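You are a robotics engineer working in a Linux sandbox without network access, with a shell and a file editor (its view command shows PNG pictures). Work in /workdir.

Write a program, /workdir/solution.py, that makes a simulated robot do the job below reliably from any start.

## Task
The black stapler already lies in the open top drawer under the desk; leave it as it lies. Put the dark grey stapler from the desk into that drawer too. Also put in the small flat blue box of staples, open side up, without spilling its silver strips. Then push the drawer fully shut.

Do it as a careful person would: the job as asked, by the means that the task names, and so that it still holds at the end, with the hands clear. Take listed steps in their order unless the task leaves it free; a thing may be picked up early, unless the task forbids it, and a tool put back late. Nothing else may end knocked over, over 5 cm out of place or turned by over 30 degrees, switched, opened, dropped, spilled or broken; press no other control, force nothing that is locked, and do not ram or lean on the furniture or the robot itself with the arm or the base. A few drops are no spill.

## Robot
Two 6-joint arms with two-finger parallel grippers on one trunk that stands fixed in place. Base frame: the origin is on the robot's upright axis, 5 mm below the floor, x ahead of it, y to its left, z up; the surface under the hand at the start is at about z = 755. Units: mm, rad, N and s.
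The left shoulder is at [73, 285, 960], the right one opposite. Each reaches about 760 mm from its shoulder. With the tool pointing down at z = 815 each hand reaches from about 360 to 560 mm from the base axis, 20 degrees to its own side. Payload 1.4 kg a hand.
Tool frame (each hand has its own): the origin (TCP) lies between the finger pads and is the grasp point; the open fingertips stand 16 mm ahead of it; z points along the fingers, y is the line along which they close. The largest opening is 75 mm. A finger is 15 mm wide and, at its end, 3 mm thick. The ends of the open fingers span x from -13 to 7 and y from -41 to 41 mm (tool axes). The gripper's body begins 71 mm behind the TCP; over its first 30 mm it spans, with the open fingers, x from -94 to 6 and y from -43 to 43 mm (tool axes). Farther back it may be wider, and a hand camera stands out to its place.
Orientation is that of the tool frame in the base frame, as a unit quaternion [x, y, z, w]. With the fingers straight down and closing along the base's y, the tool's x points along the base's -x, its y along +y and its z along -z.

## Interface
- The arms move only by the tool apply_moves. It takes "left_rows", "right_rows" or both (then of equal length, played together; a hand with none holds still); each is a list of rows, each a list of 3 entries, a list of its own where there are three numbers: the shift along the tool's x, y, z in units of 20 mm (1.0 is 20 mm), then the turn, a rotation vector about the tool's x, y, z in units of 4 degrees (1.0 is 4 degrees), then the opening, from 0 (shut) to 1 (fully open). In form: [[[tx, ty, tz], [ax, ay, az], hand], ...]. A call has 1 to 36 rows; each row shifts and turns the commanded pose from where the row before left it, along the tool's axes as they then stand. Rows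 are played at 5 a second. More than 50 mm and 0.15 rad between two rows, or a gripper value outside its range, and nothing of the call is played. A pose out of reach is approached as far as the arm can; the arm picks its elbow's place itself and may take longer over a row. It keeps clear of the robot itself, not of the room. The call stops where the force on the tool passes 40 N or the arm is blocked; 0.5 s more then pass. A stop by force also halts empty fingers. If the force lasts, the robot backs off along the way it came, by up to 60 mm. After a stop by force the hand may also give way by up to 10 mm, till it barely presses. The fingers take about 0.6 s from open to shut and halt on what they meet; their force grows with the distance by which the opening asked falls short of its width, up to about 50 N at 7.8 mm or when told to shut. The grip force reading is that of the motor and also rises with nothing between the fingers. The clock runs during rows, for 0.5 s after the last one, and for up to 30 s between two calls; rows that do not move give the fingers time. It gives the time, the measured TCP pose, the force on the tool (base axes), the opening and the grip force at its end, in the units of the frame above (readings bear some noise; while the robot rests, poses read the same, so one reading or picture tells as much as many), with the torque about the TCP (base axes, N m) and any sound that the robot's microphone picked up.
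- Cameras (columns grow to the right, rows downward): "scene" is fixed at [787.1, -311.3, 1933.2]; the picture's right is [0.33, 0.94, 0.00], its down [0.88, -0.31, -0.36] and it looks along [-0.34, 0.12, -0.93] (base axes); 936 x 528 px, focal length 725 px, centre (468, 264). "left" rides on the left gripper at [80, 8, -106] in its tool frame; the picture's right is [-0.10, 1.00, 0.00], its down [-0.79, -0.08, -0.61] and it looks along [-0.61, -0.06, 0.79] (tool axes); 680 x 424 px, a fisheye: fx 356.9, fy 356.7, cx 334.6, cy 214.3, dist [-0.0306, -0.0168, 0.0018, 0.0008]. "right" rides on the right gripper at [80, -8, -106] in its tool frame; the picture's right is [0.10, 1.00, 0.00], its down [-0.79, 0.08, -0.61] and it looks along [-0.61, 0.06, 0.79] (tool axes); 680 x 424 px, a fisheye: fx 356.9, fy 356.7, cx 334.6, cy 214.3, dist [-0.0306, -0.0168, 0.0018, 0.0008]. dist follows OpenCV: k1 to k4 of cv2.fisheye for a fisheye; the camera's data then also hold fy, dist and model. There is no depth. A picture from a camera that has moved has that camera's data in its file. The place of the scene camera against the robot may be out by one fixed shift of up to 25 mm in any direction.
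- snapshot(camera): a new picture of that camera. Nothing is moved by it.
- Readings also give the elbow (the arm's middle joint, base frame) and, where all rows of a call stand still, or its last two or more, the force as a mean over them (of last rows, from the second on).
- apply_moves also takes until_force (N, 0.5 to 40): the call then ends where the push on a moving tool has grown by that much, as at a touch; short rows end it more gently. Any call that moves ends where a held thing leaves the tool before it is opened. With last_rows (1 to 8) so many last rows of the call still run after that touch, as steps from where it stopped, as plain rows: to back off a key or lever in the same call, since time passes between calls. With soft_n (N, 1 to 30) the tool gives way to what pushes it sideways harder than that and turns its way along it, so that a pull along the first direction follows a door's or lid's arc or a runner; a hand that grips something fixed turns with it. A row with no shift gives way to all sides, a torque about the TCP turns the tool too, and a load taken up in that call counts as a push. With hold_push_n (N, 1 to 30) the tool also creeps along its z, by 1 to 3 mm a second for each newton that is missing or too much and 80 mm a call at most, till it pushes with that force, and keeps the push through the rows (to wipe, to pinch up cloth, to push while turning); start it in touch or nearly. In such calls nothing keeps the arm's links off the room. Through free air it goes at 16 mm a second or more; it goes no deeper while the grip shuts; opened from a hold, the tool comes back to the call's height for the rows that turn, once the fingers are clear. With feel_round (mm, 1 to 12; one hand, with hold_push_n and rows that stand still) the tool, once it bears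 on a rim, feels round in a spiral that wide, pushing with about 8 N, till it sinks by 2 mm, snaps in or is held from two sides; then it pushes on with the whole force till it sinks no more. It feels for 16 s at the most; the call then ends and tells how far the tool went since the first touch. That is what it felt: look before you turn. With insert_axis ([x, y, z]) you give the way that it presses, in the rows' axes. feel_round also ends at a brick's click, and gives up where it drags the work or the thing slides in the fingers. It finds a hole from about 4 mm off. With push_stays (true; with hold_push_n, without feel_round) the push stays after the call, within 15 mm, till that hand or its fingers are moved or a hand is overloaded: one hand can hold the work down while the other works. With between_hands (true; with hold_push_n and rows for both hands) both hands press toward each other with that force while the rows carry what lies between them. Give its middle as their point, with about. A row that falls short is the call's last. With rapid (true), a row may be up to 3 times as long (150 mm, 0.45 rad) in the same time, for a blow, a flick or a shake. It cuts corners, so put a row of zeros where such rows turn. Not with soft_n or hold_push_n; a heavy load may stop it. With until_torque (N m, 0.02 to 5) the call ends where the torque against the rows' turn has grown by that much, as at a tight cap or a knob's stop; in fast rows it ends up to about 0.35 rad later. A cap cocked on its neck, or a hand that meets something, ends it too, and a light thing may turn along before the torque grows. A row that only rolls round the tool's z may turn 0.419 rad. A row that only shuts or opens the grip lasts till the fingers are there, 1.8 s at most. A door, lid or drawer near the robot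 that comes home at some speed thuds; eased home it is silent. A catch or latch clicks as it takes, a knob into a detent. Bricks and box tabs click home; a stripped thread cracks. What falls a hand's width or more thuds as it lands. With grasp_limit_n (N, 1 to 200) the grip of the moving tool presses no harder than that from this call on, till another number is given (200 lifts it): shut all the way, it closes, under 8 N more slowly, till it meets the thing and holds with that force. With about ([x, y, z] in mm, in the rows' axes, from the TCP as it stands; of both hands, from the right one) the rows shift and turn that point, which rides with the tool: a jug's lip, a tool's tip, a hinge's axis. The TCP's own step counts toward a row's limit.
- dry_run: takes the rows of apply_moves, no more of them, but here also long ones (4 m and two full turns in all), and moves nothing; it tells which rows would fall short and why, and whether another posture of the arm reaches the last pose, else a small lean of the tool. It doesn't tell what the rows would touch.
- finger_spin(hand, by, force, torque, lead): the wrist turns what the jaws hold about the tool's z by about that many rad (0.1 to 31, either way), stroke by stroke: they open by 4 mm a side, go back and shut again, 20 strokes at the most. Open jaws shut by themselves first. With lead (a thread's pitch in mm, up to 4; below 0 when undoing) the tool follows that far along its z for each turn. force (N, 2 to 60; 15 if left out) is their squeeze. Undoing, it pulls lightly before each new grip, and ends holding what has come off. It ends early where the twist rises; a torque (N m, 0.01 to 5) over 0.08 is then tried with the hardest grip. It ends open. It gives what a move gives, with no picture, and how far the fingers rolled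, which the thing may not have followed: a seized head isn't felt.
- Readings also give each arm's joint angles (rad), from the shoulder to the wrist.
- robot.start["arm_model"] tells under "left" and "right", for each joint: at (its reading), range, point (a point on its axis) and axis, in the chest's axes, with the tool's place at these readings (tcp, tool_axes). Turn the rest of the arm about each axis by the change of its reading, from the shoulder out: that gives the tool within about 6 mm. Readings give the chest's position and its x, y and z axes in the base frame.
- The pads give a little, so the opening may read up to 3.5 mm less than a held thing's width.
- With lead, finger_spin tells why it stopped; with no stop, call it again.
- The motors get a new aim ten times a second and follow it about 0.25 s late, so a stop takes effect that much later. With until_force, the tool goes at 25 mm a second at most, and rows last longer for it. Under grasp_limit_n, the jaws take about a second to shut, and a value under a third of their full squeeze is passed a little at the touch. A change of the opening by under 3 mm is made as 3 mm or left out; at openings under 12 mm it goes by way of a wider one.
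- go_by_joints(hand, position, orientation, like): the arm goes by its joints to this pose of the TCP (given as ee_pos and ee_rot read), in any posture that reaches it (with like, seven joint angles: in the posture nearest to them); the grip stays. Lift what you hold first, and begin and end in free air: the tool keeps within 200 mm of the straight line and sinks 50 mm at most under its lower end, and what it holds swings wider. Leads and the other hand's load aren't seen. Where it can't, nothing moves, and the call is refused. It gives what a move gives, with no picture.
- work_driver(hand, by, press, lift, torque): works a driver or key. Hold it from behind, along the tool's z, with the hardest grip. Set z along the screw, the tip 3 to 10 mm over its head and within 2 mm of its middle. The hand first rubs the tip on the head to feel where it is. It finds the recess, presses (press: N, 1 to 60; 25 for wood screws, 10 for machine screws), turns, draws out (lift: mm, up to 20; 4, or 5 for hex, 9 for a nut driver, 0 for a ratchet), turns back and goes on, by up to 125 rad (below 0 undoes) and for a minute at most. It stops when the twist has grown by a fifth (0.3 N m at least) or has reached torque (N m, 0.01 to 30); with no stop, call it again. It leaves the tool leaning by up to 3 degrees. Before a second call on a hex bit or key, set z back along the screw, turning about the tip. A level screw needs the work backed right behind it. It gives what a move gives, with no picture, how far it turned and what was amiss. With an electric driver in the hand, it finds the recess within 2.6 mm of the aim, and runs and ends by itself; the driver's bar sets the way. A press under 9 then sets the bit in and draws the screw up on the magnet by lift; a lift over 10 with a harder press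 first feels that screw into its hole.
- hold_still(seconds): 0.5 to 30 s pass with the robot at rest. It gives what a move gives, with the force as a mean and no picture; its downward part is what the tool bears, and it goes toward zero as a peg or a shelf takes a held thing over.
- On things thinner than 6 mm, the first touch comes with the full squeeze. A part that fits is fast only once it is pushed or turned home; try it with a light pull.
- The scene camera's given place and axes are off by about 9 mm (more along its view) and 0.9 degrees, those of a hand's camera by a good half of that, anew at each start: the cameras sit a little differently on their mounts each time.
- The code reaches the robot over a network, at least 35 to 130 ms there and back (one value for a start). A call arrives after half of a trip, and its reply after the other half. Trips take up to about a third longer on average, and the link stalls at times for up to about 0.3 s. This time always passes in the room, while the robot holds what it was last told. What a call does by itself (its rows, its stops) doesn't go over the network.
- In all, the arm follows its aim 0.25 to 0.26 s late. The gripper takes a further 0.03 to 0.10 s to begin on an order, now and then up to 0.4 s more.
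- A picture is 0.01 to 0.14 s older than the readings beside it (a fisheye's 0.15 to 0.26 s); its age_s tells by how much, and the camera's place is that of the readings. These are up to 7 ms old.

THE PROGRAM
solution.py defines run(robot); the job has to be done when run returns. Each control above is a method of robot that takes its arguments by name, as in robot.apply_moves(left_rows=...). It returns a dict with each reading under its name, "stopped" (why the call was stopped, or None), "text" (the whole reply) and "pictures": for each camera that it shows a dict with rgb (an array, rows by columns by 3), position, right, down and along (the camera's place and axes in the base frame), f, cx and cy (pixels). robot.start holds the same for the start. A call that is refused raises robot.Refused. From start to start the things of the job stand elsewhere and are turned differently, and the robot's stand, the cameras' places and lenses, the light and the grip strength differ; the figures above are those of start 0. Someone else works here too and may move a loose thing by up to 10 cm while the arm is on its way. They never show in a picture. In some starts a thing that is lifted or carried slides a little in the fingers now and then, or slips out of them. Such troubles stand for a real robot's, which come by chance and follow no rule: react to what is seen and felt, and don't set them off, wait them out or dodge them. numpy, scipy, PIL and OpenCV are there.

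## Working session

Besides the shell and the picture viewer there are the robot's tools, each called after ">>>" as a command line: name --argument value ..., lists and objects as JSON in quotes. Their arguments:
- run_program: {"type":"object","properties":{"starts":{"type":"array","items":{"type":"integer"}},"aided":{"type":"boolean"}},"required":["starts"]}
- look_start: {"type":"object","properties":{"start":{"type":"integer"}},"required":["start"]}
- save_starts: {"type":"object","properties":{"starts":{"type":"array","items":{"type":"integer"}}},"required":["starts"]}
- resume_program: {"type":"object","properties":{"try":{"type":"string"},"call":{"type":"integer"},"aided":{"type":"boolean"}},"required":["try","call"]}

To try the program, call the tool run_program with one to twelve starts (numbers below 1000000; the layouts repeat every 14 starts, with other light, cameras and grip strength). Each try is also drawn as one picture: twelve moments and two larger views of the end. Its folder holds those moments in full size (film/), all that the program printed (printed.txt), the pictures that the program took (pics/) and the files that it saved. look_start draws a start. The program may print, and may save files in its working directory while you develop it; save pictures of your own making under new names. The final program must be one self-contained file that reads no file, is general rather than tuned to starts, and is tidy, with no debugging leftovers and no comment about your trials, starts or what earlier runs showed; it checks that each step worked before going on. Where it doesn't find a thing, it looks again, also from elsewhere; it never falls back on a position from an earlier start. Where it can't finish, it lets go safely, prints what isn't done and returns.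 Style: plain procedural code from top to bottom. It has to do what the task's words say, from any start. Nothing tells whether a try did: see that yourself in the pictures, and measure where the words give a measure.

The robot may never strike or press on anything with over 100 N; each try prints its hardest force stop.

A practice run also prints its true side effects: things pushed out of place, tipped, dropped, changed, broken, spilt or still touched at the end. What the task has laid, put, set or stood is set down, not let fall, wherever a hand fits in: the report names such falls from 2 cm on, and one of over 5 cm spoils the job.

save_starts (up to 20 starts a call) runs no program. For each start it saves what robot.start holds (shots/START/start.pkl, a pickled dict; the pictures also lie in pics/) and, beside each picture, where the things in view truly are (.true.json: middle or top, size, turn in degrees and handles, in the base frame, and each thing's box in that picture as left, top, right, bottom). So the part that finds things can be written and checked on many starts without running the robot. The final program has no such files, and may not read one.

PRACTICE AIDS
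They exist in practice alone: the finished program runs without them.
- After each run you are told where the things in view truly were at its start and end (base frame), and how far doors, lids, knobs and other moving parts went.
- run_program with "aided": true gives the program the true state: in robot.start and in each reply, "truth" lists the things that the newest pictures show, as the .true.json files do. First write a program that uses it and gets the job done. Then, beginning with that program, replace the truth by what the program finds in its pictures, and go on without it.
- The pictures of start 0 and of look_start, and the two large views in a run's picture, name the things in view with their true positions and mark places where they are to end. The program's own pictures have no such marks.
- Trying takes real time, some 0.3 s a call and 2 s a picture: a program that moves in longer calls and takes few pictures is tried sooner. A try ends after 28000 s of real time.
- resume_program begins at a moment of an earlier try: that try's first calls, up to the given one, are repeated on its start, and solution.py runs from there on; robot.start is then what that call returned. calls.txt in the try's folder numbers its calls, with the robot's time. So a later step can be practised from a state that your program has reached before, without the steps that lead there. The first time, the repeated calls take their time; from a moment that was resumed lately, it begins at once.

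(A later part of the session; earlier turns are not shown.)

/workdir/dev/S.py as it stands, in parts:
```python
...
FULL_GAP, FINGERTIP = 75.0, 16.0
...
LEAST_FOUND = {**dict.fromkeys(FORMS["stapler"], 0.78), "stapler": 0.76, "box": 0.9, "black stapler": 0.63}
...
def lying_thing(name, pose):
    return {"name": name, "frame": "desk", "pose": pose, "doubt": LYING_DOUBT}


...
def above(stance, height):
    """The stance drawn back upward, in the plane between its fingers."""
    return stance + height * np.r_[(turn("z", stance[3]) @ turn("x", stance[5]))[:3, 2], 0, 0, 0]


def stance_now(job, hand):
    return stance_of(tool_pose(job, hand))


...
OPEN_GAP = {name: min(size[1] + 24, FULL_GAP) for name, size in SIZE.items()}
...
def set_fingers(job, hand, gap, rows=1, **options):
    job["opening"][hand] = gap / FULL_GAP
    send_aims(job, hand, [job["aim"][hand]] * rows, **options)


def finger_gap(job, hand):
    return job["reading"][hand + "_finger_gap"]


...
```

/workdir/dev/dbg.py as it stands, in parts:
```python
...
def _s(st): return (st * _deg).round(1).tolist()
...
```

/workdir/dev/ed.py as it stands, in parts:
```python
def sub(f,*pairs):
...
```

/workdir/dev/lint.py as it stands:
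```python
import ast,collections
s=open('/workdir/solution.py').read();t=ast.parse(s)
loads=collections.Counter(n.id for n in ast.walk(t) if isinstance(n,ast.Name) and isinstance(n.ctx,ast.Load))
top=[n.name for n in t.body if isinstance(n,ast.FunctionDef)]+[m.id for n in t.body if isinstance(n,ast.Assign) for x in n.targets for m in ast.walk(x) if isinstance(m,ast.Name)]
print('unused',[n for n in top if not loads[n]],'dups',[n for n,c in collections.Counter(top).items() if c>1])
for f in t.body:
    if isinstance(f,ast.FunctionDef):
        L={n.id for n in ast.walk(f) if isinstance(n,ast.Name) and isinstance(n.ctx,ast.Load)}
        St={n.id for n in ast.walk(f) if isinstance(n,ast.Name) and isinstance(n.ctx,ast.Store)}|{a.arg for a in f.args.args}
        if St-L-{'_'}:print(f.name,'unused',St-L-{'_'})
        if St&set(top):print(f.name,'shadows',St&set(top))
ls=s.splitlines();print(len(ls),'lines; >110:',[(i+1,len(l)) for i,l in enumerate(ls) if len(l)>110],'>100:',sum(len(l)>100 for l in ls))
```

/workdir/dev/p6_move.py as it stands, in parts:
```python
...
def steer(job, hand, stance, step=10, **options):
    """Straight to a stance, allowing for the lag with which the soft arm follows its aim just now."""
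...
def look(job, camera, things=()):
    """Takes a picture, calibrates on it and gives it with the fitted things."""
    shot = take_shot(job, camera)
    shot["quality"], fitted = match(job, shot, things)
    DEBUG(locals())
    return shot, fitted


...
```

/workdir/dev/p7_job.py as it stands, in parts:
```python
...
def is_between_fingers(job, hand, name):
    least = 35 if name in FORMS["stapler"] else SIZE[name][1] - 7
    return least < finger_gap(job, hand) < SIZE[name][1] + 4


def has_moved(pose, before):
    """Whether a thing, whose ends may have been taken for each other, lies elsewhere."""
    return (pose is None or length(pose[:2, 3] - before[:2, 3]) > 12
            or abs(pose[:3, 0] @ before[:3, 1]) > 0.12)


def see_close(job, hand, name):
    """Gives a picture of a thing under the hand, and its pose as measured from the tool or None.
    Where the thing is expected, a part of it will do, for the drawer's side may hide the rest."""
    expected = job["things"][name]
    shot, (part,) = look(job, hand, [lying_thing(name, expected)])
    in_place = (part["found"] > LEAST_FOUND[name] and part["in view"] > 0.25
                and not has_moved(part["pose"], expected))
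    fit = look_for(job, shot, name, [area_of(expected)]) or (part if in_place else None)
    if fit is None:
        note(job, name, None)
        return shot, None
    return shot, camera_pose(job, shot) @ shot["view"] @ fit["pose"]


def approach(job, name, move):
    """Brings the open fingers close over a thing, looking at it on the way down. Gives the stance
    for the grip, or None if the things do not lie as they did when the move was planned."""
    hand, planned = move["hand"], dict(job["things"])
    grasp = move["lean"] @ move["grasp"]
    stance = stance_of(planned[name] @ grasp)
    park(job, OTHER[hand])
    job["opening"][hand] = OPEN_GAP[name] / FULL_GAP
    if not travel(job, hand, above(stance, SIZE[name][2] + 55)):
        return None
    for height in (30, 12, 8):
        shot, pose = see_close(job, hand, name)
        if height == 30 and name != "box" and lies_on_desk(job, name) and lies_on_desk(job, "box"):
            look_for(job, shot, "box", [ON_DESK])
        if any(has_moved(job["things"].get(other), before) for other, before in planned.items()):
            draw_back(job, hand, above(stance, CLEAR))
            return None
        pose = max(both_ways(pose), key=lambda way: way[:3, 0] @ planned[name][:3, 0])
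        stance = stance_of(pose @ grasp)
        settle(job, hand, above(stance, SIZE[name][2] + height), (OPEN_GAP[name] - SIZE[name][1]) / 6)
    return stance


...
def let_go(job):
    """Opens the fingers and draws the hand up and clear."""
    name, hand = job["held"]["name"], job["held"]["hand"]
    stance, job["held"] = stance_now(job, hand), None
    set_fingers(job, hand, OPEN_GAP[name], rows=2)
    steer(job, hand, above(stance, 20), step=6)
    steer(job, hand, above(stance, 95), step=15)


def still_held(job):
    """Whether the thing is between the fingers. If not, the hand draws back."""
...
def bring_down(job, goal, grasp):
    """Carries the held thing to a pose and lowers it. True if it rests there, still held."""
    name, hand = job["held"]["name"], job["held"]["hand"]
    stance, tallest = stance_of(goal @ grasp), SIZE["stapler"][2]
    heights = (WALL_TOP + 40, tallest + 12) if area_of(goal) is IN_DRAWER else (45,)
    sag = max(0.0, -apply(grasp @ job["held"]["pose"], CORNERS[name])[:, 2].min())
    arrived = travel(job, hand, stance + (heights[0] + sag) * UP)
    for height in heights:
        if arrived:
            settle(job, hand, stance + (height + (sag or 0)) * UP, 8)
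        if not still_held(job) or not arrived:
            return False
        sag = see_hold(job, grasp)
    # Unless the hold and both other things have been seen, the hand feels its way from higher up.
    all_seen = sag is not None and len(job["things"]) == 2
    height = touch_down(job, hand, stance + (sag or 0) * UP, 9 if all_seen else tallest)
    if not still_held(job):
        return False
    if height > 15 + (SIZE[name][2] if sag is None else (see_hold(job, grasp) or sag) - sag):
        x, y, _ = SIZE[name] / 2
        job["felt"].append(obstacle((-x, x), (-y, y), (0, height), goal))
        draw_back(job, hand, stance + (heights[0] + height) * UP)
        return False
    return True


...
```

```bash
cd /workdir/dev; cat p1_base.py p2_shapes.py p4_find.py
```

```text
"""Put the grey stapler and the box of staples into the open top drawer, then shut the drawer.

Lengths are in mm, angles in rad, poses are 4 x 4 matrices. The desk frame has its origin in the
middle of the open drawer's floor, y along the way the drawer opens and z up.

Every picture is matched against the outlines of the furniture, the things and the fingers. That
tells where they are, and it also calibrates the cameras and the arms against the desk.
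"""
import itertools

import cv2
import numpy as np
from scipy.linalg import block_diag
from scipy.ndimage import map_coordinates
from scipy.spatial import ConvexHull
from scipy.spatial.transform import Rotation

HANDS = ("right", "left")
SIDE = {"left": 1, "right": -1}
OTHER = {"left": "right", "right": "left"}


# ---------------------------------------------------------------- poses

def shift(x=0.0, y=0.0, z=0.0):
    """A translation; arrays give a stack of poses."""
    xyz = np.stack(np.broadcast_arrays(x, y, z), -1)
    pose = np.tile(np.eye(4), xyz.shape[:-1] + (1, 1))
    pose[..., :3, 3] = xyz
    return pose


def turn(axis, angle):
    """A rotation about "x", "y" or "z"; an array of angles gives a stack of poses."""
    i, j = {"x": (1, 2), "y": (2, 0), "z": (0, 1)}[axis]
    pose = np.tile(np.eye(4), np.shape(angle) + (1, 1))
    pose[..., i, i] = pose[..., j, j] = np.cos(angle)
    pose[..., j, i] = np.sin(angle)
    pose[..., i, j] = -np.sin(angle)
    return pose


def make_pose(position, rotation):
    pose = shift(*position)
    pose[:3, :3] = rotation.as_matrix()
    return pose


def from_vector(vector):
    return make_pose(vector[:3], Rotation.from_rotvec(vector[3:]))


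def to_vector(pose):
    return np.r_[pose[:3, 3], Rotation.from_matrix(pose[:3, :3]).as_rotvec()]


def invert(pose):
    return np.linalg.inv(pose)


def apply(pose, points):
    """Points (n x 3) moved by a pose or by each pose of a stack."""
    return points @ np.swapaxes(pose[..., :3, :3], -1, -2) + pose[..., None, :3, 3]


def length(vectors):
    return np.linalg.norm(vectors, axis=-1)


def unit(vectors):
    return vectors / np.maximum(length(vectors), 1e-9)[..., None]


def wrap(angle):
    return (angle + np.pi) % (2 * np.pi) - np.pi


def grid(*axes):
    """All combinations of the given values, as one flat array for each axis."""
    return [values.ravel() for values in np.meshgrid(*axes, indexing="ij")]


def between(start, end, step, turn_step):
    """Poses along the straight way from start (left out) to end."""
    way = to_vector(invert(start) @ end)
    count = max(1, int(np.ceil(max(length(way[:3]) / step, length(way[3:]) / turn_step))))
    return [start @ from_vector(way * k / count) for k in range(1, count + 1)]


# ---------------------------------------------------------------- the arms

ARM_BASE = np.array([60.0, 300.0, 960.0])
SHOULDER_OUT, UPPER_ARM, FOREARM, FOREARM_RISE, WRIST = 20.0, 264.0, 245.0, 60.0, 74.0
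TOOL_LENGTH, TOOL_OFFSET = 166.3, 44.0
JOINT_LOW = np.array([-2.58, -1.53, 0.04, -1.535, 0.04, -2.059])
JOINT_HIGH = np.array([3.01, 2.059, 3.05, 1.535, 3.10, 2.059])
FULL_GAP, FINGERTIP = 75.0, 16.0


def arm_frames(hand, joints):
    """Poses of the shoulder, the elbow, the two wrist joints and the tool in the base frame."""
    q, side = np.moveaxis(joints, -1, 0), SIDE[hand]
    root = shift(*(ARM_BASE * [1, side, 1])) @ turn("z", -side * q[0])
    shoulder = root @ shift(SHOULDER_OUT) @ turn("y", q[1])
    elbow = shoulder @ shift(z=UPPER_ARM) @ turn("y", q[2] - np.pi / 2)
    wrist = elbow @ shift(FOREARM, 0, FOREARM_RISE) @ turn("y", q[3])
    flange = wrist @ shift(WRIST) @ turn("z", side * (q[4] - np.pi / 2)) @ turn("x", -side * q[5])
    tool = flange @ shift(TOOL_LENGTH, 0, -TOOL_OFFSET) @ turn("y", np.pi / 2)
    return shoulder, elbow, wrist, flange, tool


def solve_joints(hand, tool, errors=0.0):
    """Joint angles for tool poses in the base frame, and the reach to spare (below 0: none).
    The errors of the joints' readings shift their ranges."""
    side = SIDE[hand]
    across, along = tool[..., :3, 0], tool[..., :3, 2]
    centre = tool[..., :3, 3] - TOOL_LENGTH * along - TOOL_OFFSET * across - ARM_BASE * [1, side, 1]
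    heading = np.arctan2(centre[..., 1], centre[..., 0])
    local = turn("z", -heading) @ tool
    pitch = np.arctan2(-local[..., 2, 2], local[..., 0, 2])
    swing = np.arcsin(np.clip(local[..., 1, 2], -1, 1))
    rest = turn("z", -swing) @ turn("y", -pitch) @ local
    roll = np.arctan2(rest[..., 2, 1], rest[..., 1, 1])
    out = length(centre[..., :2]) - SHOULDER_OUT - WRIST * np.cos(pitch)
    up = centre[..., 2] + WRIST * np.sin(pitch)
    span, fore = np.hypot(out, up), np.hypot(FOREARM, FOREARM_RISE)
    bend = np.arccos(np.clip((span**2 - UPPER_ARM**2 - fore**2) / (2 * UPPER_ARM * fore), -1, 1))
    lift = np.arctan2(out, up) - np.arctan2(fore * np.sin(bend), UPPER_ARM + fore * np.cos(bend))
    elbow = bend + np.arctan2(FOREARM_RISE, FOREARM)
    joints = np.stack([-side * heading, lift, elbow, wrap(pitch - lift - elbow + np.pi / 2),
                       np.pi / 2 + side * swing, -side * roll], -1)
    free = np.minimum(joints - errors - JOINT_LOW, JOINT_HIGH + errors - joints).min(-1)
    return joints, np.minimum(UPPER_ARM + fore - span, 150 * free)


def joint_loads(frames):
    """Rough gravity torques on the three pitch joints, to which their sag is proportional."""
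    points = np.array([frame[:2, 3] for frame in frames])
    out = length(points - points[0])
    weights = np.array([0, 13, 8, 9, 5]) / 1000
    return np.array([weights[k + 1:] @ (out[k + 1:] - out[k]) for k in range(3)])


# ---------------------------------------------------------------- shapes

def solid(points, contrast=None, group=None):
    """A convex body. Its contrast is the picture channel in which its outline shows and whether it is
    brighter (1) or darker (-1) than what is behind it. Bodies of one group merge in a picture."""
    points = np.array(points, float)
    faces = np.unique(ConvexHull(points).equations.round(5), axis=0)
    return {"points": points, "faces": faces, "contrast": contrast, "group": group}


def block(x, y, z):
    return list(itertools.product(x, y, z))


def mirrored(points):
    return np.r_[points, np.array(points) * [1, -1, 1]]


# The channels of a picture. In EITHER_WAY an edge counts whichever side of it is brighter.
GREY, WOOD, RED, EITHER_WAY, WARMTH = range(5)

DESK_TOP, DESK_EDGE, DESK_END = 280.0, -166.2, 212.5
CABINET_TOP, CABINET_FRONT = 149.2, -145.9
DRAWER_HALF, DRAWER_FRONT, WALL_TOP, FRONT_TOP = 145.6, 168.0, 92.8, 123.7
HANDLE_FRONT, HANDLE_TOP, HANDLE_BOTTOM = 228.0, 92.4, 82.0
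DRAWER_TRAVEL = 341.0

# The bare part of the top, the whole top, its apron, and the cabinet over and under the drawer.
DESK = [solid(block((-550, DESK_END), (-480, DESK_EDGE), (DESK_TOP - 0.2, DESK_TOP)), (GREY, 1), "top"),
        solid(block((-900, DESK_END), (-800, DESK_EDGE), (DESK_TOP - 0.2, DESK_TOP)), None, "top"),
        solid(block((-900, DESK_END - 3), (-800, DESK_EDGE - 3), (210, DESK_TOP - 4))),
        solid(block((-198.2, 204.5), (-240, CABINET_FRONT), (131.2, CABINET_TOP)), (WOOD, 1), "wood"),
        solid(block((-198, 203), (-162, CABINET_FRONT), (-400, -28)), None, "wood")]
# The front, the handle, the rims of the two sides, the sides themselves and the floor.
DRAWER = [solid(block((-198.1, 203), (179.7, 195), (-25.2, FRONT_TOP)), (WOOD, 1), "wood"),
          solid(block((-85.1, 76.7), (216.6, 228.6), (HANDLE_BOTTOM, HANDLE_TOP)), (GREY, 1)),
          solid(block((147.5, 159.8), (-200, 179), (WALL_TOP - 0.2, WALL_TOP)), (GREY, 1)),
          solid(block((-157.9, -DRAWER_HALF), (-200, 179), (WALL_TOP - 0.2, WALL_TOP)), (GREY, 1)),
          solid(block((150, 157), (-200, 176), (-15, WALL_TOP - 4))),
          solid(block((-155, -148), (-200, 176), (-15, WALL_TOP - 4))),
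          solid(block((-165, 167), (-200, 176), (-20, -5)))]

FINGER_TIP = FINGER_TIP_
FINGER_ROOT = FINGER_ROOT_
FINGERS = {side: [solid(np.array(FINGER_TIP) * [1, side, 1], (GREY, -1), "hand"),
                  solid(np.array(FINGER_ROOT) * [1, side, 1], (GREY, -1), "hand"),
                  solid(np.array(block((-70, 4), (0, 33), (-75, -52))) * [1, side, 1], None, "hand")]
           for side in (1, -1)}
PALM = [solid(block((-94, 8), (-60, 60), (-110, -66)), None, "hand")]

# The things have their origin in the middle of their underside and x along their length.
STAPLER_BASE = STAPLER_BASE_
STAPLER_LEVER = STAPLER_LEVER_
STAPLER_FORMS = {"stapler": np.eye(4),
                 "stapler on its left side": shift(0, -29, 21) @ turn("x", -np.pi / 2),
                 "stapler on its right side": shift(0, 29, 21) @ turn("x", np.pi / 2),
                 "black stapler": np.diag([0.86, 0.8, 0.92, 1])}
SHAPES = {name: [solid(apply(form, mirrored(STAPLER_LEVER)), (EITHER_WAY, -1), name),
                 solid(apply(form, mirrored(STAPLER_BASE)), (RED, -1), name)]
          for name, form in STAPLER_FORMS.items()}
SHAPES["box"] = [solid(block((-42, 42), (-32.7, 32.7), (0, 14)), (WARMTH, -1), "box")]
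# What shines on a stapler tells how it lies: the label on its top or the side of its magazine.
LABEL = [(28.3 + 10.4 * np.cos(angle), 4.7 * np.sin(angle), z)
         for angle in np.arange(12) * np.pi / 6 for z in (57.2, 57.4)]
MAGAZINE = np.array([(x, y, z) for x, z in ((-41, 23.5), (-41, 27), (12, 34.5), (66, 34), (66, 24))
                     for y in (11.8, 12)])
MARKS = {name: solid(apply(form, np.array(points)), (GREY, 1))
         for (name, form), points in zip(STAPLER_FORMS.items(), (LABEL, MAGAZINE * [1, -1, 1], MAGAZINE))}
SHAPES.update({name: SHAPES[name] + [mark] for name, mark in MARKS.items()})
CORNERS = {name: np.concatenate([part["points"] for part in shape]) for name, shape in SHAPES.items()}
SIZE = {name: abs(corners).max(0) * [2, 2, 1] for name, corners in CORNERS.items()}

# Balls (x, y, z, radius) that cover the arm, in the frames that arm_frames gives.
UPPER_ARM_BALLS = np.array([(0, 0, z, 45) for z in range(0, 265, 44)], float)
FOREARM_BALLS = np.array([(x, 0, 60, 42) for x in range(20, 246, 45)], float)
WRIST_BALLS = np.array([(0, 0, 0, 45), (40, 0, 45, 40), (74, 0, 65, 42), (74, 0, 0, 38)], float)
HAND_BALLS = np.array([(-44, 0, -125, 40), (89, -7, -118, 20), (89, 7, -118, 20)]
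                      + [(x, 0, -122, 13) for x in (10, 35, 60)]
                      + [(x, y, -88, 19) for x in (-78, -44, -10) for y in (-28, 28)], float)
FINGER_BALLS = np.array([(0, 1, 9, 7), (-5, 1, -5, 11), (-4, 4, -24, 12), (-24, 4, -24, 12),
                         (-5, 7, -43, 14), (-42, 6, -44, 13), (-6, 10, -62, 15),
                         (-40, 10, -62, 15), (-76, 10, -64, 15)], float)
MAST_BALLS = np.array([(-50, 0, z, 35) for z in range(880, 1700, 40)], float)
CHEST = np.array([(-78, -433, 800), (166, 433, 861)], float)


def moved_balls(pose, balls):
    centres = apply(pose, balls[:, :3])
    return np.concatenate([centres, np.broadcast_to(balls[:, 3:], centres.shape[:-1] + (1,))], -1)


def finger_balls(gap):
    one = FINGER_BALLS + [0, gap / 2, 0, 0]
    return np.r_[one, one * [1, -1, 1, 1]]


def arm_balls(frames):
    """Balls over an arm and its hand, without the fingers."""
    shoulder, elbow, wrist, _, tool = frames
    return np.concatenate([moved_balls(shoulder, UPPER_ARM_BALLS), moved_balls(elbow, FOREARM_BALLS),
                           moved_balls(wrist, WRIST_BALLS), moved_balls(tool, HAND_BALLS)], -2)


# ---------------------------------------------------------------- finding the things

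# In the dim drawer less of an outline shows, so the share that has to be found has some leeway there.
ON_DESK = {"x": (-420, 200), "y": (-540, DESK_EDGE), "z": DESK_TOP, "leeway": 0.0}
IN_DRAWER = {"x": (-130, 130), "y": (-180, 155), "z": 0.0, "leeway": 0.15}
FORMS = {name: tuple(MARKS) if name in MARKS else (name,) for name in SHAPES}
LEAST_FOUND = {**dict.fromkeys(FORMS["stapler"], 0.78), "stapler": 0.76, "box": 0.9, "black stapler": 0.63}
LYING_DOUBT = np.array([8, 8, 0.3, 0.003, 0.003, 0.12])
HELD_DOUBT = np.array([6, 1, 5, 0.05, 0.12, 0.02])


def lying_thing(name, pose):
    return {"name": name, "frame": "desk", "pose": pose, "doubt": LYING_DOUBT}


def area_of(pose):
    return ON_DESK if pose[2, 3] > CABINET_TOP else IN_DRAWER


def likely_poses(job, shot, name, area):
    """The few places in an area where the thing's outline has the most edges under it."""
    tile, view, guesses = 60, shot["view"], []
    tiles = grid(*(np.arange(low, high, tile) + tile / 2 for low, high in (area["x"], area["y"])))
    dx, dy = grid(np.arange(-tile / 2, tile / 2, 4), np.arange(-tile / 2, tile / 2, 4))
    middle = area["z"] + CORNERS[name][:, 2].mean()
    hull = {**SHAPES[name][0], "points": CORNERS[name]}
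    for x, y in zip(*tiles):
        points = apply(view, np.c_[np.r_[x, x + dx], np.r_[y, y + dy], np.full(len(dx) + 1, middle)])
        pixels = project(shot, points)
        unhidden = robot_hits(job, shot, view, unit(points)) > length(points)
        if not (in_picture(shot, pixels) & unhidden).any():
            continue
        scale, offsets = shot["focal"][0] / length(points[0]), (pixels[1:] - pixels[0])[:, None]
        for yaw in np.radians(np.arange(0, 180 if name == "box" else 360, 15)):
            pose = shift(x, y, area["z"]) @ turn("z", yaw)
            _, rim, outward = silhouette(shot, hull, view @ pose, 8 * scale)
            support = edge_support(shot, hull["contrast"][0], outward, rim + offsets, 9 * scale)
            score = support.sum(1) / max(len(rim), 30)
            if name in MARKS:
                _, rim, outward = silhouette(shot, MARKS[name], view @ pose, 6 * scale)
                support = edge_support(shot, GREY, -outward, rim + offsets, 9 * scale)
                score += support.sum(1) / max(len(rim), 16)
            guesses.append((score.max(), shift(dx[score.argmax()], dy[score.argmax()]) @ pose))
    chosen = []
    for score, pose in sorted(guesses, key=lambda guess: -guess[0]):
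        if score < 0.4 or len(chosen) == 4:
            break
        if all(length(pose[:3, 3] - other[:3, 3]) > 30 or pose[:3, 0] @ other[:3, 0] < 0.5
               for other in chosen):
            chosen.append(pose)
    return chosen


def best_fit(job, shot, guesses):
    """The best of these guesses at a thing, fitted to the picture; None if none is good enough."""
    fits = [match(job, shot, [guess], learn=False)[1][0] for guess in guesses]
    DEBUG(locals())
    return max((fit for fit in fits if is_credible(job, fit)), key=lambda fit: fit["found"], default=None)


def is_credible(job, fit):
    """Whether enough of a fitted thing shows, and it lies where a thing can lie."""
    if fit["frame"] == "tool":
        return fit["found"] > 0.6
    name, pose, area = fit["name"], fit["pose"], area_of(fit["pose"])
    low, high = np.transpose([area["x"], area["y"]])
    spine = np.array([(share * SIZE[name][0], 0, 5, 3) for share in (-0.3, 0, 0.3)])
    others = [thing_obstacle(other, place) for other, place in job["things"].items()
              if other not in FORMS[name]]
    return (fit["found"] > LEAST_FOUND[name] - area["leeway"] and fit["in view"] > 0.55
            and (low < pose[:2, 3]).all() and (pose[:2, 3] < high).all()
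            and clearance(moved_balls(pose, spine), others).min() > 0)


def search(job, shot, name, areas):
    """A thing fitted to a matched picture: where it is expected or else in these areas, and once it
    has been lost, also lying on its side. None if the picture does not show it."""
    fit = best_fit(job, shot, [lying_thing(name, job["things"][name])]) if name in job["things"] else None
    for form in FORMS[name] if job["lost"] else [name]:
        if fit and fit["found"] > 0.88 - area_of(fit["pose"])["leeway"]:
            break
        poses = [pose for area in areas for pose in likely_poses(job, shot, form, area)]
        fit = best_fit(job, shot, [lying_thing(form, pose) for pose in poses] + ([fit] if fit else []))
    return fit


def silver_share(shot, pose):
    """The share of the box's inside that is bright with strips of staples."""
    points = np.transpose(grid(np.arange(-40, 41), np.arange(-30, 31), (10,)))
    red = sample(shot["channels"][RED], project(shot, apply(shot["view"] @ pose, points)))
    dark, bright = np.percentile(red, (20, 90))
    return np.mean(red > max(np.sqrt((dark + 3) * bright), 1.3 * dark + 10))
```

```bash
cd /workdir/dev; cat p6_move.py; cat drop.py; cat build.py
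```

```text
# ---------------------------------------------------------------- moving

# Friction makes each joint trail its aim by about this much, in the direction that it last moved.
BACKLASH = np.radians([0.15, 0.55, 0.35, 0.2, 0.15, 0.2])


def send_aims(job, hand, poses, **options):
    """Sends a hand's aim through these poses of the base frame. False if the robot stopped."""
    for at in range(0, len(poses), 36):
        part = poses[at:at + 36]
        steps = [to_vector(invert(last) @ pose) for last, pose in zip([job["aim"][hand]] + part, part)]
        rows = [[(step[:3] / 20).tolist(), (np.degrees(step[3:]) / 4).tolist(), job["opening"][hand]]
                for step in steps]
        try:
            job["reading"] = job["robot"].apply_moves(**{hand + "_rows": rows}, **options)
        except job["robot"].Refused as reason:
            print(f"A move was refused: {reason}")
            return False
        if job["reading"]["stopped"]:
            job["aim"][hand], job["trail"][hand] = read_pose(job["reading"], hand), 0.0
            return False
        for step in np.diff(solve_joints(hand, np.array([job["aim"][hand]] + part))[0], axis=0):
            job["trail"][hand] = np.clip(job["trail"][hand] + step, -BACKLASH, BACKLASH)
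        job["aim"][hand] = part[-1]
    return True


def set_fingers(job, hand, gap, rows=1, **options):
    job["opening"][hand] = gap / FULL_GAP
    send_aims(job, hand, [job["aim"][hand]] * rows, **options)


def finger_gap(job, hand):
    return job["reading"][hand + "_finger_gap"]


def travel(job, hand, stance):
    """Takes a hand through free air to a stance. The aim runs above the way by as much as the arm
    droops at its beginning, and joins it toward the end. False if the hand did not get there."""
    pace = 20 if job["held"] else 32
    way = plan_way(job, hand, stance)
    scale = STANCE_SCALE * [1, 1, 1, 2, 2, 2]
    count = int(length(np.diff(way, axis=0) * scale).sum() / pace) + 4
    speeds = np.minimum(np.minimum(np.arange(1, count + 1), np.arange(count, 0, -1)), 4)
    shares, poses = speeds.cumsum() / speeds.sum(), [job["aim"][hand]]
    droop = max(0.0, poses[0][2, 3] - read_pose(job["reading"], hand)[2, 3])
    for point in stances_along(way, shares, scale) + np.outer(droop * (1 - shares**3), UP):
        poses += between(poses[-1], pose_to_read(job, hand, stance_pose(point)), 45, 0.14)
    arrived = send_aims(job, hand, poses[1:]) and length(error_to(job, hand, stance)[:3]) < 30
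    DEBUG(locals())
    return arrived


def error_to(job, hand, stance):
    """How far a stance lies ahead of, beside and above the tool, and by what angles it differs."""
    error = stance - stance_now(job, hand)
    return np.r_[error[:3] @ turn("z", stance[3])[:3, :3], wrap(error[3:])]


def steer(job, hand, stance, step=10, **options):
    """Straight to a stance, allowing for the lag with which the soft arm follows its aim just now."""
    poses = job["aim"][hand], read_pose(job["reading"], hand), pose_to_read(job, hand, stance_pose(stance))
    aim, now, goal = solve_joints(hand, np.array(poses))[0]
    trail = np.clip(job["trail"][hand] + 2 * (goal - now), -BACKLASH, BACKLASH)
    aim = arm_frames(hand, aim + goal - now + trail - job["trail"][hand])[-1]
    moved = send_aims(job, hand, between(job["aim"][hand], aim, step, 0.06), **options)
    DEBUG(locals())
    return moved


def draw_back(job, hand, stance):
    """Straight to a stance in free air, from where the tool may be pressing on something."""
    send_aims(job, hand, between(job["aim"][hand], pose_to_read(job, hand, stance_pose(stance)), 12, 0.06))


def settle(job, hand, stance, sideways):
    """Steers till the tool is at a stance, within a given distance along the fingers' closing line."""
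    for _ in range(6):
        near = above(stance, -np.clip(error_to(job, hand, stance)[2], 0, 3))
        if (abs(error_to(job, hand, near)) < [5, sideways, 4, 0.025, 0.04, 0.03]).all():
            return True
        if not steer(job, hand, near):
            break
    DEBUG(locals())
    return False


def nudge(job, hand, move, step=10, **options):
    """Shifts the aim by a vector of the desk frame."""
    aim = shift(*(desk_pose(job["state"])[:3, :3] @ move[:3])) @ job["aim"][hand]
    return send_aims(job, hand, between(job["aim"][hand], aim, step, 0.06), **options)


def touch_down(job, hand, stance, free):
    """Lowers the tool toward a stance, below the free height in short steps, till it rests, and
    takes the pressure off again. Gives how far above the stance it came to rest."""
    for height in (free + 23, free):
        if stance_now(job, hand)[2] > stance[2] + height + 7:
            steer(job, hand, above(stance, height), step=7)
    height, pressed = stance_now(job, hand)[2] - stance[2], 0.0
    unloaded = job["reading"][hand + "_force"][2]
    for _ in range(int(height / 4) + 8):
        if not nudge(job, hand, -5 * UP, step=3):
            break
        last, height = height, stance_now(job, hand)[2] - stance[2]
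        pressed = pressed + 5 - (last - height) if last - height < 3.2 else 0.0
        expected = height < 4 or job["reading"][hand + "_force"][2] > unloaded + 6
        if pressed > (3.5 if expected else 11):
            break
    nudge(job, hand, (pressed + 3) * UP)
    DEBUG(locals())
    return height


def park(job, hand):
    """Takes a hand up and out to its own side."""
    side = SIDE[hand]
    in_base = stance_pose(np.array([290, 440 * side, 960, 0.5 * side, 0.1, 0]))
    rest = invert(desk_pose(job["state"])) @ in_base
    if length(tool_pose(job, hand)[:3, 3] - rest[:3, 3]) > 50:
        travel(job, hand, stance_of(rest))


# ---------------------------------------------------------------- looking

LOOKOUTS = [(-170, -300, DESK_TOP), (-20, 0, 0), (-200, -420, DESK_TOP), (-50, -70, 0),
            (-40, -320, DESK_TOP), (-50, 80, 0), (-260, -260, DESK_TOP), (70, -280, DESK_TOP)]


def look(job, camera, things=()):
    """Takes a picture, calibrates on it and gives it with the fitted things."""
    shot = take_shot(job, camera)
    shot["quality"], fitted = match(job, shot, things)
    DEBUG(locals())
    return shot, fitted


def go_and_look(job, point, distance=300):
    """Brings the hand camera that gets there best to where it sees a point, and takes a picture."""
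    yaw, tilt, farther = grid(np.radians(np.arange(-180, 180, 15)), np.radians((0, 10, 20, 30)),
                              (0, 60, 120, 180))
    poses = shift(*point) @ turn("z", yaw) @ turn("y", np.pi - tilt)
    poses = poses @ shift(0.37 * (distance + farther) - 80, 0, 106 - 0.93 * (distance + farther))
    stances, choices = stance_of(poses), []
    for hand in HANDS:
        swing = abs(joints_at(job, hand, stances)[0] - read_joints(job["reading"], hand)).sum(1)
        costs = (stance_risks(job, hand, stances, FULL_GAP, obstacles(job) + surfaces(job))
                 + farther / 15 + 10 * tilt + 3 * swing)
        choices.append((costs.min(), hand, costs.argmin()))
    cost, hand, best = min(choices)
    if cost < 100:
        park(job, OTHER[hand])
        job["opening"][hand] = 1.0
        travel(job, hand, stances[best])
    return look(job, hand)[0]


def pictures_of(job, areas):
    """Ever new pictures of the areas: first with the arms as they stand, then from elsewhere."""
    for camera in ("scene",) + HANDS:
        yield look(job, camera)[0]
    for hand in HANDS:
        park(job, hand)
    yield look(job, "scene")[0]
    for point in LOOKOUTS:
        if area_of(shift(*point)) in areas:
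            yield go_and_look(job, point)
    yield look(job, "scene")[0]


def note(job, name, pose):
    """Notes where a thing lies, or that this is not known."""
    for form in FORMS[name]:
        job["things"].pop(form, None)
    if pose is not None:
        job["things"][name] = shift(*pose[:2, 3], area_of(pose)["z"]) @ turn("z", yaw_of(pose))


def look_for(job, shot, name, areas):
    """Looks for a thing in one picture and notes what is seen of it. Gives its fit, or None."""
    fit = search(job, shot, name, areas)
    if fit:
        note(job, fit["name"], fit["pose"])
    DEBUG(locals())
    return fit


def locate(job, name, areas):
    """Looks for a thing till it is found. False if no picture shows it."""
    return any(look_for(job, shot, name, areas) for shot in pictures_of(job, areas))


def strips_are_in_box(job):
    """Looks at the box till a picture shows it full of its strips. False if none does."""
    for shot in pictures_of(job, [area_of(job["things"]["box"])]):
        fit = look_for(job, shot, "box", [])
        if fit and silver_share(shot, fit["pose"]) > 0.38:
            return True
    return False


# ---- development only: opens the fingers once just above the drawer's floor
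_nudge, _dropped = nudge, []
def nudge(job, hand, move, step=10, **options):
    held, caller = job["held"], _sys._getframe(1)
    if not (held and held["name"] == _DROP[0] and not _dropped and caller.f_code.co_name == "touch_down" and caller.f_locals["stance"][2] < 100):
        return _nudge(job, hand, move, step, **options)
    _dropped.append(1)
    print("DROP at", _s(stance_now(job, hand)))
    set_fingers(job, hand, 75, rows=3)
    return False
import json,glob,sys,textwrap,re
def fmt(name,pts):
    items=['(%s)'%', '.join('%g'%round(v,1) for v in p) for p in pts];ind=' '*(len(name)+3);lines=['']
    for it in items:
        if len(ind)+len(lines[-1])+len(it)>100:lines.append('')
        lines[-1]+=it+', '
    return '['+('\n'+ind).join(l.rstrip() for l in lines)[:-1]+']'
def source(debug=True):
    s=''.join(open(f).read() for f in sorted(glob.glob('/workdir/dev/p[0-9]_*.py')))
    for k,v in json.load(open('/workdir/dev/shapes.json')).items():s=s.replace('= '+k,'= '+fmt(k,v))
    if not debug: s=''.join(l for l in s.splitlines(True) if 'DEBUG' not in l)
    return s
if __name__=='__main__':
    open('/workdir/dev/S.py','w').write(source()+'\nLAST={}\ndef DEBUG(d): LAST.clear(); LAST.update(d)\n')
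    if 'dev' in sys.argv: open('/workdir/solution.py','w').write(source()+open('/workdir/dev/dbg.py').read()+open('/workdir/dev/logger.py').read()+(open('/workdir/dev/drop.py').read()+'_DROP=%r\n'%((sys.argv[2],float(sys.argv[3]),float(sys.argv[4])),) if len(sys.argv)>2 else ''))
    if 'final' in sys.argv: open('/workdir/solution.py','w').write(source(False))
```

```bash
cd /workdir/dev; grep -n "OPEN_GAP *=" p*.py; cat ed.py; python3 - <<'E'
from ed import sub
sub('p7_job.py','''def see_close(job, hand, name):
    """Gives a picture of a thing under the hand, and its pose as measured from the tool or None.
    Where the thing is expected, a part of it will do, for the drawer's side may hide the rest."""
    expected = job["things"][name]
    shot, (part,) = look(job, hand, [lying_thing(name, expected)])
    in_place = (part["found"] > LEAST_FOUND[name] and part["in view"] > 0.25
                and not has_moved(part["pose"], expected))
''','''def see_close(job, hand, name, just_seen=None):
    """Gives a picture of a thing under the hand, and its pose as measured from the tool or None.
    The drawer's side may hide a part of the thing, or all of it if it has just been seen."""
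    expected = job["things"][name]
    shot, (part,) = look(job, hand, [lying_thing(name, expected)])
    hidden = part["in view"] < 0.25
    if hidden and just_seen is not None:
        return shot, just_seen
    in_place = not hidden and part["found"] > LEAST_FOUND[name] and not has_moved(part["pose"], expected)
''')
sub('p7_job.py','''    for height in (30, 12, 8):
        shot, pose = see_close(job, hand, name)
''','''    pose = None
    for height in (30, 12, 8):
        shot, pose = see_close(job, hand, name, pose)
''')
sub('p7_job.py','''    """Carries the held thing to a pose and lowers it. True if it rests there, still held."""''','''    """Carries the held thing to a pose and lowers it. True if it has come to rest there."""''')
sub('p7_job.py','''9 if all_seen else tallest)
    if not still_held(job):
''','''9 if all_seen else tallest)
    if height < 15:
        return True
    if not still_held(job):
''')
sub('p6_move.py','''        if stance_now(job, hand)[2] > stance[2] + height + 7:
            steer(job, hand, above(stance, height), step=7)
''','''        is_higher = stance_now(job, hand)[2] > stance[2] + height + 7
        if is_higher and not steer(job, hand, above(stance, height), step=7):
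            return stance_now(job, hand)[2] - stance[2]
''')
E
grep -n "left the\|leaves\|slip" ../runs/029_start500/calls.txt | head -5 | cut -c1-300; cat ../runs/029_start500/printed.txt | head -5 | cut -c1-200; ls ../runs/029_start500 ../runs/030* -d
```

```text
p5_plan.py:213:OPEN_GAP = {name: min(size[1] + 24, FULL_GAP) for name, size in SIZE.items()}
def sub(f,*pairs):
    s=open(f).read()
    for a,b in zip(pairs[::2],pairs[1::2]):
        if isinstance(a,tuple):
            i=s.index(a[0]);j=s.index(a[1],i) if a[1] else len(s);s=s[:i]+b+s[j:]
        else:
            assert s.count(a)==1,(f,a,s.count(a));s=s.replace(a,b)
    open(f,'w').write(s)
The box is not between the fingers; looking for it.
Not done: the box could not be taken and laid into the drawer.
../runs/029_start500ls: cannot access '../runs/030*': No such file or directory
```

```bash
cd /workdir/dev; python3 - <<'E'
from ed import sub
sub('p7_job.py','''    """Opens the fingers and draws the hand up and clear."""
    name, hand = job["held"]["name"], job["held"]["hand"]
    stance, job["held"] = stance_now(job, hand), None
    set_fingers(job, hand, OPEN_GAP[name], rows=2)
''','''    """Opens the fingers and draws the hand up and clear. Fingers that have lost their thing may
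    stand inside it, so they open only a little."""
    name, hand = job["held"]["name"], job["held"]["hand"]
    stance, job["held"] = stance_now(job, hand), None
    gap = OPEN_GAP[name] if is_between_fingers(job, hand, name) else finger_gap(job, hand) + 14
    set_fingers(job, hand, min(gap, FULL_GAP), rows=2)
''')
E
cat drop_carry.py
cat > drop.py <<'E'


# ---- development only: opens the fingers once just above the drawer's floor; forces a retake on odd clock
_nudge, _dropped, _bring = nudge, [], bring_down
def nudge(job, hand, move, step=10, **options):
    held, caller = job["held"], _sys._getframe(1)
    if not (held and held["name"] == _DROP[0] and not _dropped and caller.f_code.co_name == "touch_down" and caller.f_locals["stance"][2] < 100):
        return _nudge(job, hand, move, step, **options)
    _dropped.append(1)
    print("DROP at", _s(stance_now(job, hand)))
    set_fingers(job, hand, 75, rows=3)
    return False
def bring_down(job, goal, grasp):
    r = _bring(job, goal, grasp)
    print("BRING", r)
    if _DROP[1] and len(_dropped) == 1:
        _dropped.append(1)
        return still_held(job)
    return r
E
python3 build.py dev box 1 0; python3 lint.py
```

```text
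# ---- development only: lets the held thing fall once during its carry into the drawer
_play, _dropped = play, []
def play(job, hand, poses, **options):
    held, caller = job["held"], _sys._getframe(1)
    if not (held and held["name"] == _DROP[0] and not _dropped and caller.f_code.co_name == "travel" and caller.f_locals["stance"][2] < 250):
        return _play(job, hand, poses, **options)
    _dropped.append(1)
    share = np.random.default_rng(int(job["robot"].start["pictures"]["scene"]["rgb"].sum())).uniform(*_DROP[1:])
    n = max(1, int(share * len(poses)))
    _play(job, hand, poses[:n], **options)
    print("DROP at", _s(stance_now(job, hand)))
    set_fingers(job, hand, min(finger_gap(job, hand) + 6, 75), rows=3)
    set_fingers(job, hand, 0, rows=3)
    return False
unused [] dups ['nudge', 'bring_down', 'run', 'SHAPES']
run unused {'_R'}
1702 lines; >110: [(1626, 248), (1627, 239), (1628, 209), (1630, 113), (1635, 230), (1637, 177), (1638, 223), (1639, 148), (1640, 115), (1641, 131), (1642, 127), (1644, 167), (1652, 194), (1653, 132), (1670, 124), (1689, 145)] >100: 63
```

>>> run_program --starts '[300,311,500]' --aided true

```text
start 300: the program ran to its end; ended at 261 s after 144 calls; force stops 0; side effects: none; picture: runs/032_start300/film.png
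truly, at the start (base frame, mm): grey stapler middle [298.0, -267.0, 761.0], turned -171.0 degrees; top desk drawer top [534.0, 45.0, 465.0], turned -176.0 degrees; staple box middle [467.0, -227.0, 752.0], turned -176.0 degrees; top drawer middle [534.0, 59.0, 492.0], slid to 341.0 (shut 0.0, open 350.0); grey stapler lever middle [300.0, -275.0, 789.0], turned to -0.0 degrees (shut 0.0, open 10.0); grey stapler release button middle [288.0, -198.0, 760.0], slid to -0.0 (shut 0.0, open 3.0); staple strip middle [441.0, -231.0, 752.0], turned -173.0 degrees; staple strip middle [467.0, -228.0, 752.0], turned -176.0 degrees; staple strip middle [493.0, -225.0, 752.0], turned -179.0 degrees
truly, at the end (base frame, mm): top drawer middle [560.0, -281.0, 492.0], slid to -0.0 (shut 0.0, open 350.0); desk lamp middle [199.0, -775.0, 973.0], turned -86.0 degrees; desk lamp switch middle [275.0, -816.0, 767.0], slid to -0.0 (shut 0.0, open 2.0); invoice top sheet middle [-79.0, -556.0, 745.0], its own corners [[-20.0, -442.0, 745.0], [-166.0, -461.0, 745.0], [-139.0, -669.0, 745.0], [8.0, -650.0, 745.0]], 100% lying open; invoice bottom sheet middle [-84.0, -553.0, 745.0], its own corners [[-27.0, -438.0, 745.0], [-173.0, -461.0, 745.0], [-140.0, -668.0, 745.0], [6.0, -645.0, 745.0]], 100% lying open
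truly, parts that move: top drawer slides from 0 (shut) to 350 (open) mm: 341 at the start, -0 to 341 on the way, -0 at the end; grey stapler lever turns from 0 (shut) to 10 (open) degrees: -0 at the start, -0 to -0 on the way, -0 at the end; grey stapler release button slides from 0 (shut) to 3 (open) mm: -0 at the start, -0 to -0 on the way, -0 at the end; drawer key turns from 0 (shut) to 90 (open) degrees: 0 at the start, 0 to 0 on the way, 0 at the end; desk lamp switch slides from 0 (shut) to 2 (open) mm: -0 at the start, -0 to -0 on the way, -0 at the end; black stapler lever turns from 0 (shut) to 12 (open) degrees: -0 at the start, -0 to -0 on the way, -0 at the end; black stapler release button slides from 0 (shut) to 3 (open) mm: -0 at the start, -0 to -0 on the way, -0 at the end; lock bar slides from 0 (shut) to 6 (open) mm: -0 at the start, -0 to -0 on the way, -0 at the end
Done: both things are in the drawer and it is shut. | cpu 67 s

start 311: the program ran to its end; ended at 208 s after 123 calls; force stops 0; side effects: none; picture: runs/032_start311/film.png
truly, at the start (base frame, mm): grey stapler middle [286.0, -376.0, 768.0], turned -11.0 degrees; top desk drawer top [534.0, -81.0, 472.0], turned 179.0 degrees; staple box middle [440.0, -345.0, 759.0], turned 179.0 degrees; top drawer middle [535.0, -67.0, 498.0], slid to 341.0 (shut 0.0, open 350.0); grey stapler lever middle [288.0, -369.0, 795.0], turned to -0.0 degrees (shut 0.0, open 10.0); grey stapler tray middle [289.0, -365.0, 778.0], slid to 0.2 (shut 0.0, open 82.0); staple strip middle [414.0, -346.0, 759.0], turned -178.0 degrees; staple strip middle [440.0, -346.0, 759.0], turned 179.0 degrees; staple strip middle [466.0, -345.0, 759.0], turned 176.0 degrees; drawer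 key middle [385.0, 105.0, 581.0], turned to 0.0 degrees (shut 0.0, open 90.0)
truly, at the end (base frame, mm): top drawer middle [528.0, -408.0, 498.0], slid to -0.0 (shut 0.0, open 350.0); drawer key middle [377.0, -236.0, 581.0], turned to 0.0 degrees (shut 0.0, open 90.0); desk lamp middle [119.0, -863.0, 979.0], turned -91.0 degrees
truly, parts that move: top drawer slides from 0 (shut) to 350 (open) mm: 341 at the start, -0 to 341 on the way, -0 at the end; grey stapler lever turns from 0 (shut) to 10 (open) degrees: -0 at the start, -0 to -0 on the way, -0 at the end; grey stapler tray slides from 0 (shut) to 82 (open) mm: 0.2 at the start, 0 to 0.2 on the way, 0 at the end; drawer key turns from 0 (shut) to 90 (open) degrees: 0 at the start, 0 to 0 on the way, 0 at the end; black stapler lever turns from 0 (shut) to 12 (open) degrees: -0 at the start, -0 to -0 on the way, -0 at the end; black stapler tray slides from 0 (shut) to 82 (open) mm: 0.2 at the start, 0.2 to 0.2 on the way, 0.2 at the end; black stapler magazine turns from 0 (shut) to 8 (open) degrees: 0 at the start, 0 to 0 on the way, 0 at the end; middle drawer slides from 0 (shut) to 350 (open) mm: 0 at the start, 0 to 0 on the way, 0 at the end
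Done: both things are in the drawer and it is shut. | cpu 39 s

start 500: the program ran to its end; ended at 208 s after 123 calls; force stops 0; side effects: none; picture: runs/032_start500/film.png
truly, at the start (base frame, mm): grey stapler middle [298.0, -465.0, 775.0], turned 115.0 degrees; top desk drawer top [518.0, -81.0, 479.0], turned 177.0 degrees; staple box middle [415.0, -342.0, 766.0], turned 177.0 degrees; top drawer middle [520.0, -67.0, 506.0], slid to 341.0 (shut 0.0, open 350.0); grey stapler lever middle [290.0, -468.0, 803.0], turned to -0.0 degrees (shut 0.0, open 10.0); staple strip middle [389.0, -342.0, 766.0], turned 180.0 degrees; grey stapler magazine middle [301.0, -464.0, 791.0], turned to 0.0 degrees (shut 0.0, open 6.0); grey stapler tray middle [287.0, -470.0, 786.0], slid to 0.2 (shut 0.0, open 82.0); staple strip middle [415.0, -343.0, 766.0], turned 177.0 degrees; grey stapler release button middle [361.0, -436.0, 774.0], slid to -0.0 (shut 0.0, open 3.0); staple strip middle [441.0, -343.0, 766.0], turned 174.0 degrees; drawer key middle [376.0, 110.0, 588.0], turned to 0.0 degrees (shut 0.0, open 90.0)
truly, at the end (base frame, mm): top drawer middle [500.0, -408.0, 506.0], slid to -0.0 (shut 0.0, open 350.0); drawer key middle [356.0, -231.0, 588.0], turned to 0.0 degrees (shut 0.0, open 90.0)
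truly, parts that move: top drawer slides from 0 (shut) to 350 (open) mm: 341 at the start, -0 to 341 on the way, -0 at the end; grey stapler lever turns from 0 (shut) to 10 (open) degrees: -0 at the start, -0 to -0 on the way, -0 at the end; grey stapler magazine turns from 0 (shut) to 6 (open) degrees: 0 at the start, 0 to 0 on the way, 0 at the end; grey stapler tray slides from 0 (shut) to 82 (open) mm: 0.2 at the start, 0 to 0.2 on the way, 0 at the end; grey stapler release button slides from 0 (shut) to 3 (open) mm: -0 at the start, -0 to -0 on the way, -0 at the end; drawer key turns from 0 (shut) to 90 (open) degrees: 0 at the start, 0 to 0 on the way, 0 at the end; black stapler lever turns from 0 (shut) to 12 (open) degrees: -0 at the start, -0 to -0 on the way, -0 at the end; middle drawer slides from 0 (shut) to 350 (open) mm: 0 at the start, 0 to 0 on the way, 0 at the end
Done: both things are in the drawer and it is shut. | cpu 44 s
```

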